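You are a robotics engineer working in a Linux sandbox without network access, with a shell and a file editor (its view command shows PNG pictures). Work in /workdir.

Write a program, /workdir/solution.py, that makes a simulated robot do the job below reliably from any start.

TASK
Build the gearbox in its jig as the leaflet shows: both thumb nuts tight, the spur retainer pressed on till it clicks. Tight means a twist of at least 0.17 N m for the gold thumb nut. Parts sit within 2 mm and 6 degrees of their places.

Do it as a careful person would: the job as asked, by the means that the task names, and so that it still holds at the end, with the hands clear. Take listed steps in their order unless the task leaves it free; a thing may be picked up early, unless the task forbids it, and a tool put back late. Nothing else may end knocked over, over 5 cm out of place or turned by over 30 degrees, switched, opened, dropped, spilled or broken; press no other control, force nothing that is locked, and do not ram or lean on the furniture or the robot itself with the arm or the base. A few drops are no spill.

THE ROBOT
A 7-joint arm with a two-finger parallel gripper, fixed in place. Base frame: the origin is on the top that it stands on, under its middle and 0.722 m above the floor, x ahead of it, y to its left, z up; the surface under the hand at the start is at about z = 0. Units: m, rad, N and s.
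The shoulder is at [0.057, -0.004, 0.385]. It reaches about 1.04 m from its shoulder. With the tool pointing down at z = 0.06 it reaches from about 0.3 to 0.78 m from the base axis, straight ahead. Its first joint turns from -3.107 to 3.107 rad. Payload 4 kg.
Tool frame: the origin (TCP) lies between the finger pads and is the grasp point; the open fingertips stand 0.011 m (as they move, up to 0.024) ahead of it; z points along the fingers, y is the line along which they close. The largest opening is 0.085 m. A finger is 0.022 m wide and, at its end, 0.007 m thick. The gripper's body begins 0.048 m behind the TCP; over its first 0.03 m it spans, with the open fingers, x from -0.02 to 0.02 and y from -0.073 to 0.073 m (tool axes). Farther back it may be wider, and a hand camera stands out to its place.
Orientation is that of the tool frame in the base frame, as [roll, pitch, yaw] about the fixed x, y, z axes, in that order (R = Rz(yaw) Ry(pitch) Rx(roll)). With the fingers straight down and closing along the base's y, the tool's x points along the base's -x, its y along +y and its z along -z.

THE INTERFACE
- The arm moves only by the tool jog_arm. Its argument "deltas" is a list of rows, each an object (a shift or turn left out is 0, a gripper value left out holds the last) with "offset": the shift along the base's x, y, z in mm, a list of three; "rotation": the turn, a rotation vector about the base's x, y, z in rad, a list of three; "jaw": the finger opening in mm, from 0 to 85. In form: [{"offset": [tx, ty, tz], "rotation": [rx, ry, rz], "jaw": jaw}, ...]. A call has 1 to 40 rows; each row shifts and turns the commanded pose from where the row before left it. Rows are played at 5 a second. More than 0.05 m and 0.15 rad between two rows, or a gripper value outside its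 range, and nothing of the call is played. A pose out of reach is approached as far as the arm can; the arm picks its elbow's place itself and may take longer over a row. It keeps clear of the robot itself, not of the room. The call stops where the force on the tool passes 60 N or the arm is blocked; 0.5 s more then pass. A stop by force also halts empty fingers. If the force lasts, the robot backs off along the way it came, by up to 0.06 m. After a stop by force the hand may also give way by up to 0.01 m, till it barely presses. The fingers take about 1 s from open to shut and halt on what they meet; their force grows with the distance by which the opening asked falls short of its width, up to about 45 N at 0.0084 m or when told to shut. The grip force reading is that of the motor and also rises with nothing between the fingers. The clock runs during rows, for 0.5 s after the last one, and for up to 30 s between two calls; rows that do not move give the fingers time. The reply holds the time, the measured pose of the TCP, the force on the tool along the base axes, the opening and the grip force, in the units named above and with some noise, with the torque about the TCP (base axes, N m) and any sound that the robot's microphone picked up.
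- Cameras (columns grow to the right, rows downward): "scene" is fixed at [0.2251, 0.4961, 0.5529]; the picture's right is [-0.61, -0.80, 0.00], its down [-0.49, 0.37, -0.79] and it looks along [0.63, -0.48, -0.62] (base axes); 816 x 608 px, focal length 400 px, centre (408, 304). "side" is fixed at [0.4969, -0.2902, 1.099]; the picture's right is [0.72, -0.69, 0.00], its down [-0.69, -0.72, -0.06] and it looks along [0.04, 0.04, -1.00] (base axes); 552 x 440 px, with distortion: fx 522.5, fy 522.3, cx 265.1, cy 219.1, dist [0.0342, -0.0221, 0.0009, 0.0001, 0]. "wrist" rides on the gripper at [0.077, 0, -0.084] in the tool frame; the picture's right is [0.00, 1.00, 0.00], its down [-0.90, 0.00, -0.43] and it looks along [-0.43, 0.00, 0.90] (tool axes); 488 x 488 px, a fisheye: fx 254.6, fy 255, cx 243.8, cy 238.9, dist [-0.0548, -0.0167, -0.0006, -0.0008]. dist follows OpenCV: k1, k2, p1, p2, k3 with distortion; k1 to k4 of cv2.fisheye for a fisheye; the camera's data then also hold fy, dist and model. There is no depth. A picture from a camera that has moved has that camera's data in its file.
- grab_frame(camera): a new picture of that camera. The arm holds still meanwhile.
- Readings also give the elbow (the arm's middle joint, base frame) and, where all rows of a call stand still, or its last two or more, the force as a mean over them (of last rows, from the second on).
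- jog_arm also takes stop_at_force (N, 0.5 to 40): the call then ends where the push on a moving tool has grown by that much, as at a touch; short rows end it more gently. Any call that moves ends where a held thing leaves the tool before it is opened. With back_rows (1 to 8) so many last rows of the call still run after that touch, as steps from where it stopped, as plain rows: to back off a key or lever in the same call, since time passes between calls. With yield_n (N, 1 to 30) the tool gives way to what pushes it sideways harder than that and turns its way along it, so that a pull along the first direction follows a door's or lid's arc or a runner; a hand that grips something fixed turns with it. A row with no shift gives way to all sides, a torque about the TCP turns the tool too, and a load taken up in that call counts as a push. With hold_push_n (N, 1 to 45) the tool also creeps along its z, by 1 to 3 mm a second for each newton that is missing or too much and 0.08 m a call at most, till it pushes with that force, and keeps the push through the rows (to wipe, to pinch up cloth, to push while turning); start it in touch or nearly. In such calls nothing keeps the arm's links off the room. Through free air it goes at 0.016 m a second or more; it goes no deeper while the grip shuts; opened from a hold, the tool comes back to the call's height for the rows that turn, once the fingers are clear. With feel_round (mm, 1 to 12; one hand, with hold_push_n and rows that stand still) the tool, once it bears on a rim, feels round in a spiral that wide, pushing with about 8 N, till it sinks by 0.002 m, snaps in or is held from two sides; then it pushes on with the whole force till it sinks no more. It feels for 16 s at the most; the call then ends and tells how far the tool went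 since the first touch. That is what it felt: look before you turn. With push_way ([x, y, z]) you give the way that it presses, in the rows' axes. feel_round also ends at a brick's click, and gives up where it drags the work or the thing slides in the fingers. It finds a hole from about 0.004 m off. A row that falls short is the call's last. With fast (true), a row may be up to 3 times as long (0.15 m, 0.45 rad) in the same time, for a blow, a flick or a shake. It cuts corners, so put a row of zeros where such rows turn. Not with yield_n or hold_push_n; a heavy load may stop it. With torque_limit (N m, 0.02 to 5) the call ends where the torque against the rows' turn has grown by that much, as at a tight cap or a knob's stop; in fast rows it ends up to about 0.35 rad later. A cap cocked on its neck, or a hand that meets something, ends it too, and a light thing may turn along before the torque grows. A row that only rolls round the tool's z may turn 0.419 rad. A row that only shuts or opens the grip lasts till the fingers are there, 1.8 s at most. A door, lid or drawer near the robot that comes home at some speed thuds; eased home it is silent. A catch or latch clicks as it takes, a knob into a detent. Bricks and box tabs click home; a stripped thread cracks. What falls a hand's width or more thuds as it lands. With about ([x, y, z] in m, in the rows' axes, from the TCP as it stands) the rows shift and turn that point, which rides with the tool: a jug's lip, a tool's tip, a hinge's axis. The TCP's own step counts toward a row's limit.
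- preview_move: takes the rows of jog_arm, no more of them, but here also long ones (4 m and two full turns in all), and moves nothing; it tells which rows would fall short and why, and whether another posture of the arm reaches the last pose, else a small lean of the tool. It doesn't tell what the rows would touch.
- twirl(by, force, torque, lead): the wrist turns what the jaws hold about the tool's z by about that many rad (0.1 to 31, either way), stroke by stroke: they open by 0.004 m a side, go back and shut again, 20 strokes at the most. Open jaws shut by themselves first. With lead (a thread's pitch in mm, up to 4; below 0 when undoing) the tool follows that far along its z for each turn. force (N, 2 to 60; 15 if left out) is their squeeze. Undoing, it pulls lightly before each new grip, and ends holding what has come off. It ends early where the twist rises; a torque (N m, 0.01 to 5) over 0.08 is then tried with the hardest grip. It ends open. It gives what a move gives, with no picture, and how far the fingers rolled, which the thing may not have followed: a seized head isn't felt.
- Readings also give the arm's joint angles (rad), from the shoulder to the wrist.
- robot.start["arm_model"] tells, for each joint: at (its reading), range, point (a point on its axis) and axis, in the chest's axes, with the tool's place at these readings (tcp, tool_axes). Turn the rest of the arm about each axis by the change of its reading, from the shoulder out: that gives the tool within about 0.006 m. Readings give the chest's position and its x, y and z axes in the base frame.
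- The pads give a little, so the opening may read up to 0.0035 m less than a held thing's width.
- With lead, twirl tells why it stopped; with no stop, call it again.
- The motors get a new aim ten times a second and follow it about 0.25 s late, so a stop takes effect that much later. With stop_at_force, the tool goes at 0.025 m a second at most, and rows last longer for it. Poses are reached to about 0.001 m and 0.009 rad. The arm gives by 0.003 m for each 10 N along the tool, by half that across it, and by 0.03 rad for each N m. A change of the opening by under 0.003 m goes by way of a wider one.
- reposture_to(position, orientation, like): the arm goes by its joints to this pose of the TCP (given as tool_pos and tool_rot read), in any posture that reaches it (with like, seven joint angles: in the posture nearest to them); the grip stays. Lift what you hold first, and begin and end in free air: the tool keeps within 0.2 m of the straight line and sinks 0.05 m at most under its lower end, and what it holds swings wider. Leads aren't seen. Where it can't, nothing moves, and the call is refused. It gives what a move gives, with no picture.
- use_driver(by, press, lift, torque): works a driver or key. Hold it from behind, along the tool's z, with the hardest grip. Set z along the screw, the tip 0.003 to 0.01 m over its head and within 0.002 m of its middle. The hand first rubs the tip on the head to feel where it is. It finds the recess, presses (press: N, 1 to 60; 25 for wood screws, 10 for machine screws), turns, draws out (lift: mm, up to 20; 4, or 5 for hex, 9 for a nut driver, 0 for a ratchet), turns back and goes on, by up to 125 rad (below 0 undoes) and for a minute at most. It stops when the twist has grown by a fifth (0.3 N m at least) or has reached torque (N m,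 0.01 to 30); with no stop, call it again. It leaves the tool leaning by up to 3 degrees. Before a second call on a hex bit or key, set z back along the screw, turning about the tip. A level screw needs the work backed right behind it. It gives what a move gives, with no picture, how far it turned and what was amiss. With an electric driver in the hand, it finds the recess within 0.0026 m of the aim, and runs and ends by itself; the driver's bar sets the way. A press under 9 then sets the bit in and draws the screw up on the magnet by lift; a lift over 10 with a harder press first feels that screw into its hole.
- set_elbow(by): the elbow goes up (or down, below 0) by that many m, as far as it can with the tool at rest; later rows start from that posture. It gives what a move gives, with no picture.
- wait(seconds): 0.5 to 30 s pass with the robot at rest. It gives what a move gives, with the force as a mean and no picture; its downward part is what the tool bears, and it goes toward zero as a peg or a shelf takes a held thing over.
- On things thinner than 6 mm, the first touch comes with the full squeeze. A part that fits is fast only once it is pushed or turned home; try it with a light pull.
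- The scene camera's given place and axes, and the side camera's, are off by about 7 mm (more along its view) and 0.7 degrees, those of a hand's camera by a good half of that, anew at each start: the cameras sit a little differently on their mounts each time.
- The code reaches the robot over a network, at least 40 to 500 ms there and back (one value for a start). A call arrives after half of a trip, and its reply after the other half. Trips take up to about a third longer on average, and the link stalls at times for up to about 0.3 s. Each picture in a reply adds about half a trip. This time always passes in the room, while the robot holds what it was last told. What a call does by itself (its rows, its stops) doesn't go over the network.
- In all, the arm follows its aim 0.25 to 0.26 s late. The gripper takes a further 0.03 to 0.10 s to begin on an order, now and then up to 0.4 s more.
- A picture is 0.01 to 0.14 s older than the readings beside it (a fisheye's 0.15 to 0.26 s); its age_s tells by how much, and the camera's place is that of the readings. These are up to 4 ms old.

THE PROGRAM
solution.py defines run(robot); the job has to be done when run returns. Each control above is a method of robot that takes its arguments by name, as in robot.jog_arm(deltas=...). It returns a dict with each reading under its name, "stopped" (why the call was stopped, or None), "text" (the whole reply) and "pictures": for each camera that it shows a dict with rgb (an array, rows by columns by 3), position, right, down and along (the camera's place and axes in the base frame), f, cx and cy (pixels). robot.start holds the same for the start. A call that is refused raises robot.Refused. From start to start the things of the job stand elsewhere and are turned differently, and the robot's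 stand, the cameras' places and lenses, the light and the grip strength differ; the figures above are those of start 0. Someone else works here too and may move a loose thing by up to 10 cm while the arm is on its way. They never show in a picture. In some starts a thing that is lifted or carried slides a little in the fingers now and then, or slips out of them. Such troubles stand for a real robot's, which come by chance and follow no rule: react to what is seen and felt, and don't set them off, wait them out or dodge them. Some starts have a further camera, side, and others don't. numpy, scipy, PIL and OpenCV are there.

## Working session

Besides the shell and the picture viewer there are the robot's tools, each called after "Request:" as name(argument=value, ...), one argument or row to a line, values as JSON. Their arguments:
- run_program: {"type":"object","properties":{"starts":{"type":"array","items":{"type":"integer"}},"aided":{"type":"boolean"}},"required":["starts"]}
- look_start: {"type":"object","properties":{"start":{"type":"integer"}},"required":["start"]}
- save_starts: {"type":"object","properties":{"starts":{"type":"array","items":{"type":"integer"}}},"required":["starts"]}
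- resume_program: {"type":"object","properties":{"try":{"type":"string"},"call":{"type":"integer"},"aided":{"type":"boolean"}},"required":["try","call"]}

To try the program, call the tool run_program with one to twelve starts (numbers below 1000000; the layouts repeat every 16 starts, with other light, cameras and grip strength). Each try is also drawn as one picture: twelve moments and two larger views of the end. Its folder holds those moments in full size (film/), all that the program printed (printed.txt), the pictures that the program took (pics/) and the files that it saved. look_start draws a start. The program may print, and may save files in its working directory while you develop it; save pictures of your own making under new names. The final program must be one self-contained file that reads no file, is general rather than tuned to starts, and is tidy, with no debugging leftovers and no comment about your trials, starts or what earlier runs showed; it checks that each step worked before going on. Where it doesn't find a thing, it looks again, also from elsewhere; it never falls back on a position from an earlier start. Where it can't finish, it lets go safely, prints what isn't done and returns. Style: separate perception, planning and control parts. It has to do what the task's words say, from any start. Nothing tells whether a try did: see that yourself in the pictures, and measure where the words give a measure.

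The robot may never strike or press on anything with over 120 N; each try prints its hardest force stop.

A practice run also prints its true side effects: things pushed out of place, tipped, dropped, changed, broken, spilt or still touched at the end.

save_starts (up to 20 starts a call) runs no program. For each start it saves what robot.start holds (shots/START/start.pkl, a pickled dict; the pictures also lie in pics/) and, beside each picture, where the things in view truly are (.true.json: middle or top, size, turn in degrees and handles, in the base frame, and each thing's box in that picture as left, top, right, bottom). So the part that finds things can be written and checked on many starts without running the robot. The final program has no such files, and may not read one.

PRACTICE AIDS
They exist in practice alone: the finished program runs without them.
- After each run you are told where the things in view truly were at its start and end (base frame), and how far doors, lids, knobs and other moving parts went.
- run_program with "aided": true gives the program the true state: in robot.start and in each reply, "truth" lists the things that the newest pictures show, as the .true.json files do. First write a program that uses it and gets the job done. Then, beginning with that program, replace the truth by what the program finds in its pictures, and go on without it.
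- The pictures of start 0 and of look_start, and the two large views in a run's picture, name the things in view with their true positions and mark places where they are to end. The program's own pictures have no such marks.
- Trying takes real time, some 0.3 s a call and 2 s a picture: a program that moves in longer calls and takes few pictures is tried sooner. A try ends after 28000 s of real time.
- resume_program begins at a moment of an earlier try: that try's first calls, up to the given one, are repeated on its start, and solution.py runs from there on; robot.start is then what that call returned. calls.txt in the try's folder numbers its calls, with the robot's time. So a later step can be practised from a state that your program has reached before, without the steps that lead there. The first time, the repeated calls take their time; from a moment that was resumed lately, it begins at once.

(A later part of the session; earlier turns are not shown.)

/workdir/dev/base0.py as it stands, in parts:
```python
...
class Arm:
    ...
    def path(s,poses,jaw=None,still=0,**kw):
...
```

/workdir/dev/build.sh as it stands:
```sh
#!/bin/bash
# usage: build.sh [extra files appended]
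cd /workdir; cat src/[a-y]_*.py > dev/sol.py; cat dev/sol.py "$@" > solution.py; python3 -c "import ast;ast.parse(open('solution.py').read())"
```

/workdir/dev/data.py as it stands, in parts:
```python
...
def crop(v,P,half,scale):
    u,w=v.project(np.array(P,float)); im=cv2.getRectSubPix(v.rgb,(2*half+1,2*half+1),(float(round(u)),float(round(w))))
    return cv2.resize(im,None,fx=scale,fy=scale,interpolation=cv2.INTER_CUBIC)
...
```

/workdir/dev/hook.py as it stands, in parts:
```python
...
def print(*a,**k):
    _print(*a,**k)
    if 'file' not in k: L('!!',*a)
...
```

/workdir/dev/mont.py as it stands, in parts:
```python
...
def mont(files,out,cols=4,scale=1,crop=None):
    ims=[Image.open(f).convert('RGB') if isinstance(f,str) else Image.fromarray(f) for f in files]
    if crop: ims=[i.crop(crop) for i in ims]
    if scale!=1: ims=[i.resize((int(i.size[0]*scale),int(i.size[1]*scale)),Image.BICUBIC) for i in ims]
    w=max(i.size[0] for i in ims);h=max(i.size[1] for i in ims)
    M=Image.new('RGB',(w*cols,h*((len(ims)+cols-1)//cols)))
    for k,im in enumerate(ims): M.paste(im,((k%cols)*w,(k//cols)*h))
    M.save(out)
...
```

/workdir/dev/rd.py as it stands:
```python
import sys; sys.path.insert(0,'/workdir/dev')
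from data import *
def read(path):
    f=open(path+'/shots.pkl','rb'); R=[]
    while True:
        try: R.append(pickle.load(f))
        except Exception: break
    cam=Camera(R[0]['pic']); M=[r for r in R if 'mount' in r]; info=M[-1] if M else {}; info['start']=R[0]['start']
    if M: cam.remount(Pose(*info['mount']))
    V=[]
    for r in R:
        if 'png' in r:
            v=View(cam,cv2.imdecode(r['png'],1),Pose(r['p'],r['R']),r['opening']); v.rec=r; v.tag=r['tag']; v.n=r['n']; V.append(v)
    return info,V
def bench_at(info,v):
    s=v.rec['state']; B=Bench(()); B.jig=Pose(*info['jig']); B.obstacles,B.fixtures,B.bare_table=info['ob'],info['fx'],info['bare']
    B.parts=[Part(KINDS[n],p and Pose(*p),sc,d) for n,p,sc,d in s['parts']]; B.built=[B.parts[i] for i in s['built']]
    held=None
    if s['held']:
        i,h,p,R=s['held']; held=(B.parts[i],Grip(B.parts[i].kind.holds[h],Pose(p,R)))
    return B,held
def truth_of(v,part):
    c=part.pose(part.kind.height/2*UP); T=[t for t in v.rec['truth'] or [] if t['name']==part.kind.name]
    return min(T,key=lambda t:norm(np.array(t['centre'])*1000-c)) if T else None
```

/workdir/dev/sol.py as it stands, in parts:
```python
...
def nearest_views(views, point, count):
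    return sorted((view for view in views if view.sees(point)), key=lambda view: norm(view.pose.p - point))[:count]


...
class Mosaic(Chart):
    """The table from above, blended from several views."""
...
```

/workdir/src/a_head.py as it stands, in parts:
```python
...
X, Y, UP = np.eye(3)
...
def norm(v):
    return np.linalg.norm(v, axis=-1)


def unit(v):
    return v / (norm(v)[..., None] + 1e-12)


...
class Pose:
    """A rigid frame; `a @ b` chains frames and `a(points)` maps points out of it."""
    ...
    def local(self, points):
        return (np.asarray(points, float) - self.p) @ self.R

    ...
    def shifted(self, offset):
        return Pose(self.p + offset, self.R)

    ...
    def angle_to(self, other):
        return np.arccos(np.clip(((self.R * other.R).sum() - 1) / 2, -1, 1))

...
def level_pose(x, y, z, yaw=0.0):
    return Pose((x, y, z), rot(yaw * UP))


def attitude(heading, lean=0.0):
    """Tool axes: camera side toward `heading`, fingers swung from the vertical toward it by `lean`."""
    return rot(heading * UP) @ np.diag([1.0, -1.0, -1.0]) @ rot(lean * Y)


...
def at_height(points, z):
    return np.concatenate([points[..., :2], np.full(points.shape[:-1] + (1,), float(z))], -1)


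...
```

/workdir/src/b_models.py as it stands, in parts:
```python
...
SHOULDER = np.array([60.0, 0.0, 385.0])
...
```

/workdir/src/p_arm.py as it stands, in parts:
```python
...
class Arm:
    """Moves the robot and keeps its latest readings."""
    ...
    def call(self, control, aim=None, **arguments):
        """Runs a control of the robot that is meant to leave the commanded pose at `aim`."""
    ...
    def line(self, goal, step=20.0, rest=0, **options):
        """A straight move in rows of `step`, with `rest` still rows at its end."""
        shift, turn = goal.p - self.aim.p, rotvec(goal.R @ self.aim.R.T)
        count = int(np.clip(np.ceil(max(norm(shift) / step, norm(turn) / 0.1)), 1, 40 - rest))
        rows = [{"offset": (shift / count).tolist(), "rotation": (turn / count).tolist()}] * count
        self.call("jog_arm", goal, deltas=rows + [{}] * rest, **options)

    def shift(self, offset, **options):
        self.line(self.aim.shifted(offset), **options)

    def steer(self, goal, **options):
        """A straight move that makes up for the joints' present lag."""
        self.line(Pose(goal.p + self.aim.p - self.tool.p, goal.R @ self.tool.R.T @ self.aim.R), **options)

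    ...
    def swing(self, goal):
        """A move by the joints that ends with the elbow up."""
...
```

View /workdir/tmp/m.png

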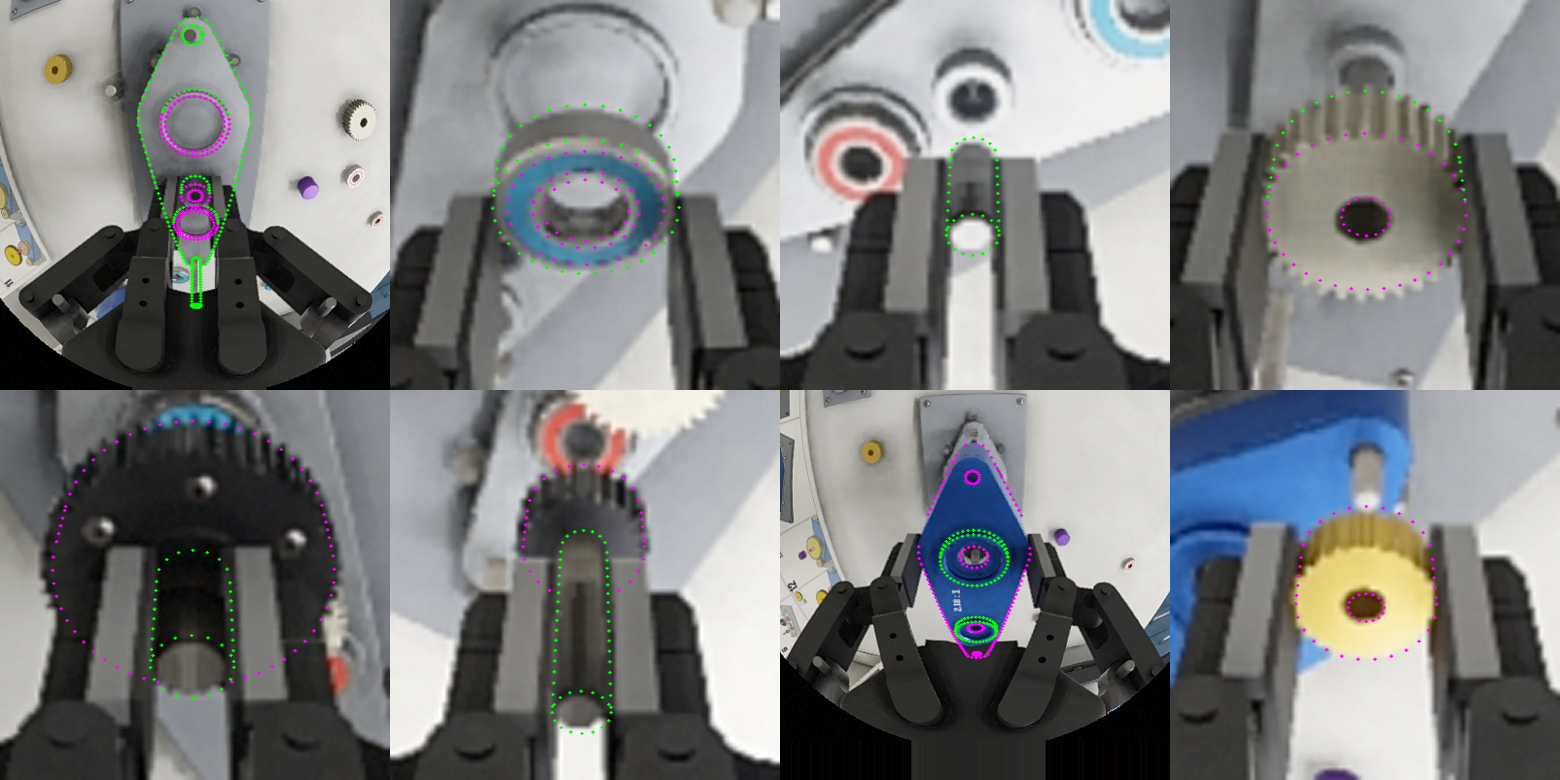

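```bash
cd /workdir && cat > dev/exp_creep.py <<'E'
np.set_printoptions(precision=1,suppress=True,linewidth=250)
def run(robot):
    a=Arm(robot); rng=np.random.default_rng(1)
    a.line(Pose(at_height(a.aim.p,335),a.aim.R),step=30)
    G=Pose((441,195,90),attitude(.3)); a.swing(G.shifted(240*UP)); a.swing(G.shifted(20*UP))
    a.line(G,step=5); E=[a.tool.p-G.p]
    for k in range(5): a.call('wait',a.aim,seconds=.5); E.append(a.tool.p-G.p)
    print('rest',np.array(E).T)
    rad=unit(at_height(G.p-SHOULDER,0)); B=np.array([rad,np.cross(UP,rad),UP])
    for w in B[:2]:
        E=[]
        for s in [1]*8+[-1]*16+[1]*8: a.shift(.25*s*w); E.append(B@(a.tool.p-G.p))
        print(np.array(E).T)
    def gain(g,gaps):
        def f(G):
            E=[]; prev=a.tool.p
            for gap in gaps:
                t=G.p+gap*UP; a.line(Pose(a.aim.p+(t-prev)+g*(prev-a.tool.p),a.aim.R),step=5,stop_at_force=6); prev=t; E.append(norm((a.tool.p-t)[:2]))
            return E
        return f
    def dither(G):
        E=[]; a.line(G,step=5); E.append(norm((a.tool.p-G.p)[:2]))
        for k in range(3):
            c=(G.p-a.tool.p)*(k>0); P=np.array([np.zeros(3)]+[c+r*np.array([np.cos(i*1.57),np.sin(i*1.57),.5*np.cos(i*1.57)]) for i,r in enumerate(np.linspace(2,0,9))])
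            a.call('jog_arm',a.aim.shifted(c),deltas=[{'offset':d.tolist()} for d in np.diff(P,axis=0)]); E.append(norm((a.tool.p-G.p)[:2]))
        return E
    def old(G):
        E=[]
        for gap in (8,3,1,0,0): a.steer(G.shifted(gap*UP),step=5,rest=1,stop_at_force=6); E.append(norm((a.tool.p-G.p)[:2]))
        return E
    for name,f in (('old',old),('g1',gain(1,(8,6,4,2,0))),('g.6',gain(.6,(8,6,4,2,0))),('dither',dither)):
        R=[]; rng=np.random.default_rng(1)
        for k in range(6):
            H=Pose(G.p+rng.uniform(-1,1,3)*[70,20,5],attitude(rng.uniform(-1,1.5))); a.swing(H.shifted(20*UP)); e=f(H)
            a.shift(-5*UP,step=2,stop_at_force=5); R.append(e+[norm((a.tool.p-H.p)[:2]),a.tool.angle_to(H)*100])
        print(name,'mean',(np.mean(R,0)*10),'max',np.max(R,0)*10)
E
dev/build.sh dev/exp_creep.py
```

```text
(no output)
```

Request:
run_program(
  starts=[8],
  aided=true,
)

```text
start 8: the program ran to its end; ended at 327 s after 235 calls; force stops 0; side effects: none; picture: runs/013_start8/film.png
truly, at the start (base frame, m): gearbox case middle [0.361, 0.323, 0.026], turned 0.0 degrees; small red bearing middle [0.406, 0.045, 0.004], turned 154.0 degrees; large blue bearing middle [0.239, 0.094, 0.004], turned 164.0 degrees; small red bearing middle [0.336, -0.027, 0.004], turned -112.0 degrees; large blue bearing middle [0.272, 0.218, 0.004], turned -109.0 degrees; idler pin middle [0.486, 0.248, 0.011], turned -78.0 degrees; top shaft middle [0.753, 0.124, 0.031], turned 57.0 degrees; differential gear middle [0.675, 0.033, 0.021], turned -62.0 degrees; idler gear middle [0.463, 0.058, 0.006], turned -72.0 degrees; gearbox cover middle [0.159, 0.318, 0.016], turned 151.0 degrees; slipper plate middle [0.773,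 0.407, 0.004], turned 6.0 degrees; yellow spur gear middle [0.691, 0.2, 0.004], turned -38.0 degrees; gold thumb nut middle [0.503, 0.296, 0.006], turned -171.0 degrees; gold thumb nut middle [0.624, 0.225, 0.006], turned 72.0 degrees; spur retainer middle [0.398, 0.097, 0.007], turned -73.0 degrees; gearbox leaflet middle [0.478, 0.483, 0.133], turned -2.0 degrees
truly, at the end (base frame, m): gearbox case middle [0.361, 0.323, 0.026], turned 0.0 degrees; small red bearing middle [0.406, 0.045, 0.004], turned 154.0 degrees; large blue bearing middle [0.239, 0.094, 0.004], turned 164.0 degrees; small red bearing middle [0.336, -0.027, 0.004], turned -112.0 degrees; large blue bearing middle [0.272, 0.218, 0.004], turned -109.0 degrees; idler pin middle [0.486, 0.248, 0.011], turned -78.0 degrees; top shaft middle [0.753, 0.124, 0.031], turned 57.0 degrees; differential gear middle [0.675, 0.033, 0.021], turned -62.0 degrees; idler gear middle [0.463, 0.058, 0.006], turned -72.0 degrees; gearbox cover middle [0.159, 0.318, 0.016], turned 151.0 degrees; slipper plate middle [0.773, 0.407, 0.004], turned 6.0 degrees; yellow spur gear middle [0.691, 0.2, 0.004], turned -38.0 degrees; gold thumb nut middle [0.503, 0.296, 0.006], turned -171.0 degrees; gold thumb nut middle [0.624, 0.225, 0.006], turned 72.0 degrees; spur retainer middle [0.398, 0.097, 0.007], turned -73.0 degrees; gearbox leaflet middle [0.478, 0.483, 0.133], turned -2.0 degrees
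rest [[ 0.9  0.8  0.7  0.7  0.7  0.7]
 [ 0.  -0.1 -0.1 -0.1 -0.1 -0.1]
 [-0.1  0.4  0.3  0.3  0.3  0.3]]
[[ 0.6  0.6  0.6  0.6  0.6  1.2  2.   2.   2.   2.1  2.1  2.1  1.6  1.3  0.5 -0.2 -0.3 -0.3 -0.3 -1.6 -1.7 -2.5 -2.5 -1.9 -1.9 -1.1 -1.1 -1.1 -1.1 -0.2 -0.3 -0.2]
 [-0.4 -0.4 -0.4 -0.4 -0.4  0.3 -0.3 -0.2  0.8  0.6  0.6  0.6  0.4  0.3 -0.3 -0.1 -0.1 -0.1 -0.1 -0.5 -0.5  0.3  0.2 -0.4 -0.3  0.5  0.5  0.5  0.5 -0.4 -0.2 -0.2]
 [ 0.3  0.3  0.3  0.3  0.3  0.2  0.2  0.2  0.2  0.1  0.1  0.1  0.2  0.  -0.2 -0.2 -0.3 -0.3 -0.3  0.6  0.5  0.4  0.5  0.6  0.6 -0.5 -0.4 -0.4 -0.4 -0.4 -0.5 -0.4]]
[[ 0.5  0.4  0.2  0.3  0.5 -0.5  0.1 -0.1  0.1 -0.7 -0.5 -0.6  0.6  0.5  0.4  0.3 -0.1 -0.   0.8  0.7  0.7  0.7  0.2  0.3  0.3  0.3 -0.8 -0.7 -0.  -0.1 -0.  -0.1]
 [ 0.8  0.7  0.7  0.8  0.9  1.5  2.2  2.1  2.1  1.1  1.3  1.3  0.6  0.8  0.7  0.6 -0.4 -0.2 -0.7 -0.7 -0.6 -0.6 -1.8 -1.6 -1.6 -1.6 -1.2 -1.3 -0.2 -0.3 -0.2 -0.3]
 [-0.2  0.4  0.4 -0.9 -0.7 -0.7 -0.6 -0.7 -0.7 -0.8 -0.7 -0.7 -0.6 -0.7  0.6  0.4  0.3  0.4  0.4  0.3  0.4  0.3  0.2  0.4  0.3  0.3  0.2  0.3  0.2  0.1  0.2  0.2]]
old mean [7.1 5.3 3.  3.1 3.9 7.8 6. ] max [ 9.7  8.9  6.6  4.9  5.8 13.4  9.9]
g1 mean [6.1 6.7 4.9 7.5 6.9 6.9 3.2] max [ 9.7 10.1  8.2 11.5 12.9 13.1  5. ]
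g.6 mean [9.1 7.9 7.8 7.3 6.6 6.9 4.6] max [11.8 10.6 11.1 12.6  8.4  9.7  7.3]
dither mean [6.5 6.3 6.2 8.3 4.7 3.2] max [ 9.3 12.4 13.  19.6  7.3  4.5]
```

```bash
cd /workdir && cat > tmp/t17.py <<'E'
import sys; sys.path.insert(0,'dev')
from rd import *
info,V=read('runs/012_start4'); jig=Pose(*info['jig'])
S=[v for v in V if v.tag.startswith('stereo')][::2]+[v for v in V if v.tag.startswith('calib')]
M=Mosaic(S,info['ob'],jig.p,540); im=np.ascontiguousarray(np.uint8(np.clip(M.image*190,0,255)))
def px(p): return tuple(((p[:2]-M.xy[0,0])/2).astype(int).tolist())
for p in info['ob'][::3]: cv2.circle(im,px(p),0,(255,0,0))
for p in info['bare']: cv2.circle(im,px(p),0,(0,255,0))
cv2.circle(im,px(np.array([850,-145])),12,(255,0,255)); 
c=[crop(v,[850,-145,10],44,3) for v in nearest_views(S,np.array([850,-145,10]),4)]
mont([cv2.resize(im,None,fx=1.5,fy=1.5),np.vstack([np.hstack(c[:2]),np.hstack(c[2:])])],'tmp/m.png',2)
for s in (4,8,12):
    info,V=read(f'runs/012_start{s}'); ob=info['ob']
    T={t['name']:t for v in V for t in v.rec['truth'] or [] if 'leaflet' in t['name']}
    for t in T.values():
        P=level_pose(*np.array(t['centre'][:2])*1000,0,np.radians(t['yaw']))
        for k in range(len(ob)//1440):
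            g=P.local(ob[k*1440:(k+1)*1440]).reshape(36,40,3)
            if norm(g.mean((0,1))[:2])<200: print(s,t['name'],g[0,0].round(),g[0,-1].round(),g[-1,0].round(),g[-1,-1].round())
E
python3 tmp/t17.py
```

```text
4 gearbox leaflet [-213. -112.    0.] [ 214. -110.    0.] [-214.   66.  280.] [213.  68. 280.]
8 gearbox leaflet [ 213. -102.    0.] [-212. -105.    0.] [212.  63. 280.] [-214.   59.  280.]
12 gearbox leaflet [ 211. -102.    0.] [-222.  -99.    0.] [212.  57. 280.] [-220.   60.  280.]
12 motor leaflet [  -2. -107.    0.] [ 243. -102.    0.] [ -5.  55. 280.] [240.  60. 280.]
```

View /workdir/tmp/m.png

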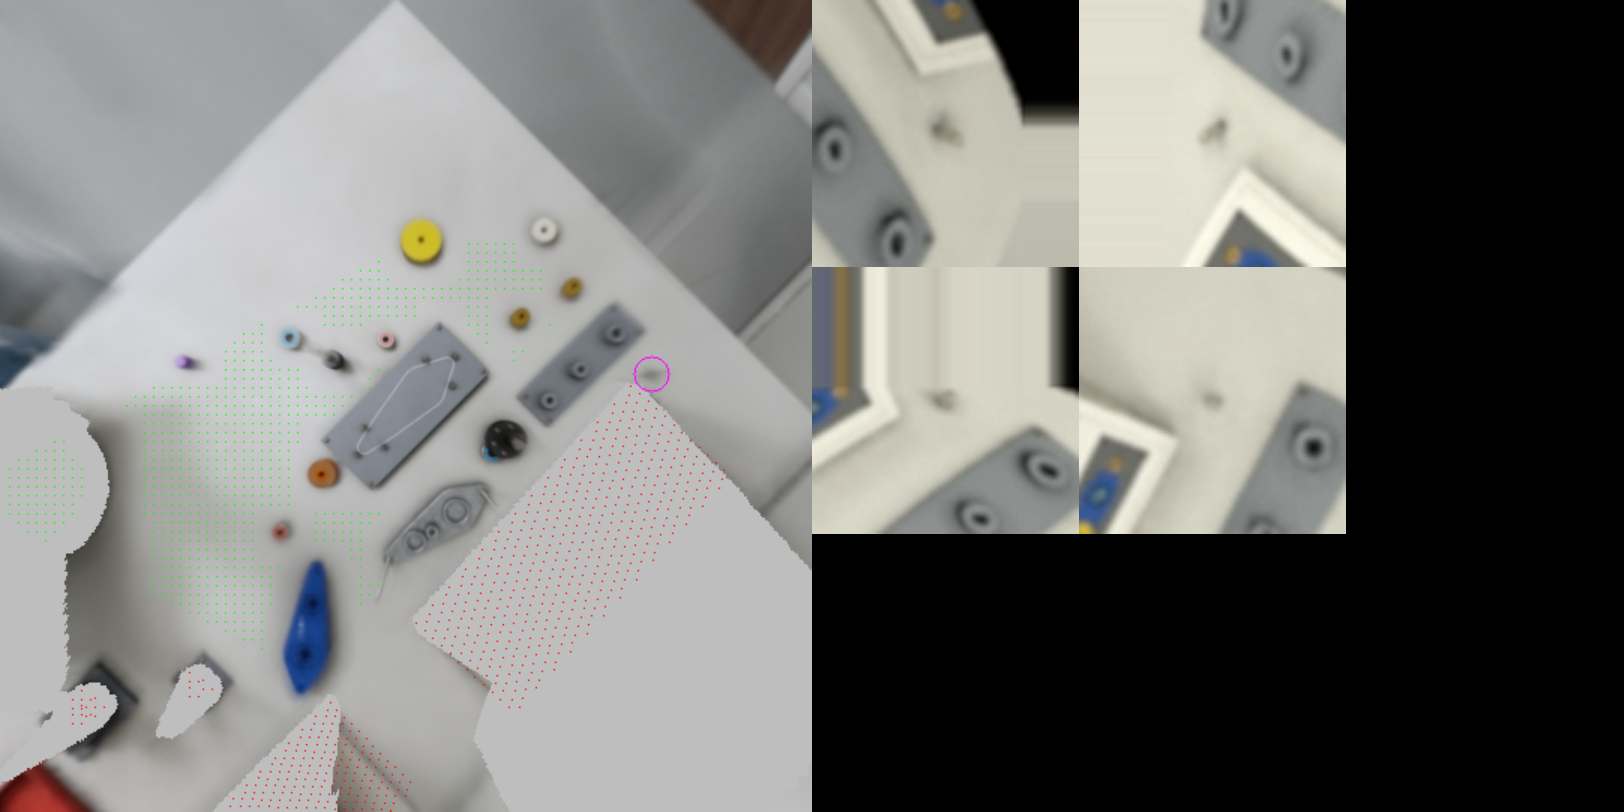

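```bash
cd /workdir && ls && wc -l src/*.py dev/*.py && cat dev/build.sh
```

```text
dev
pics
runs
shots
solution.py
src
start0
tmp
   157 src/a_head.py
   193 src/b_models.py
   244 src/c_camera.py
   196 src/e_fit.py
   205 src/g_survey.py
   170 src/m_plan.py
   155 src/n_grasp.py
   119 src/p_arm.py
   167 src/r_scout.py
   200 src/t_fitter.py
    18 src/x_job.py
    53 dev/ba.py
    25 dev/ba2.py
    68 dev/base0.py
    65 dev/base1.py
    65 dev/collect.py
    24 dev/data.py
    36 dev/exp_creep.py
   124 dev/exp_full.py
    77 dev/hook.py
    12 dev/mont.py
    24 dev/rd.py
  1824 dev/sol.py
    30 dev/vis.py
  4251 total
#!/bin/bash
# usage: build.sh [extra files appended]
cd /workdir; cat src/[a-y]_*.py > dev/sol.py; cat dev/sol.py "$@" > solution.py; python3 -c "import ast;ast.parse(open('solution.py').read())"
```

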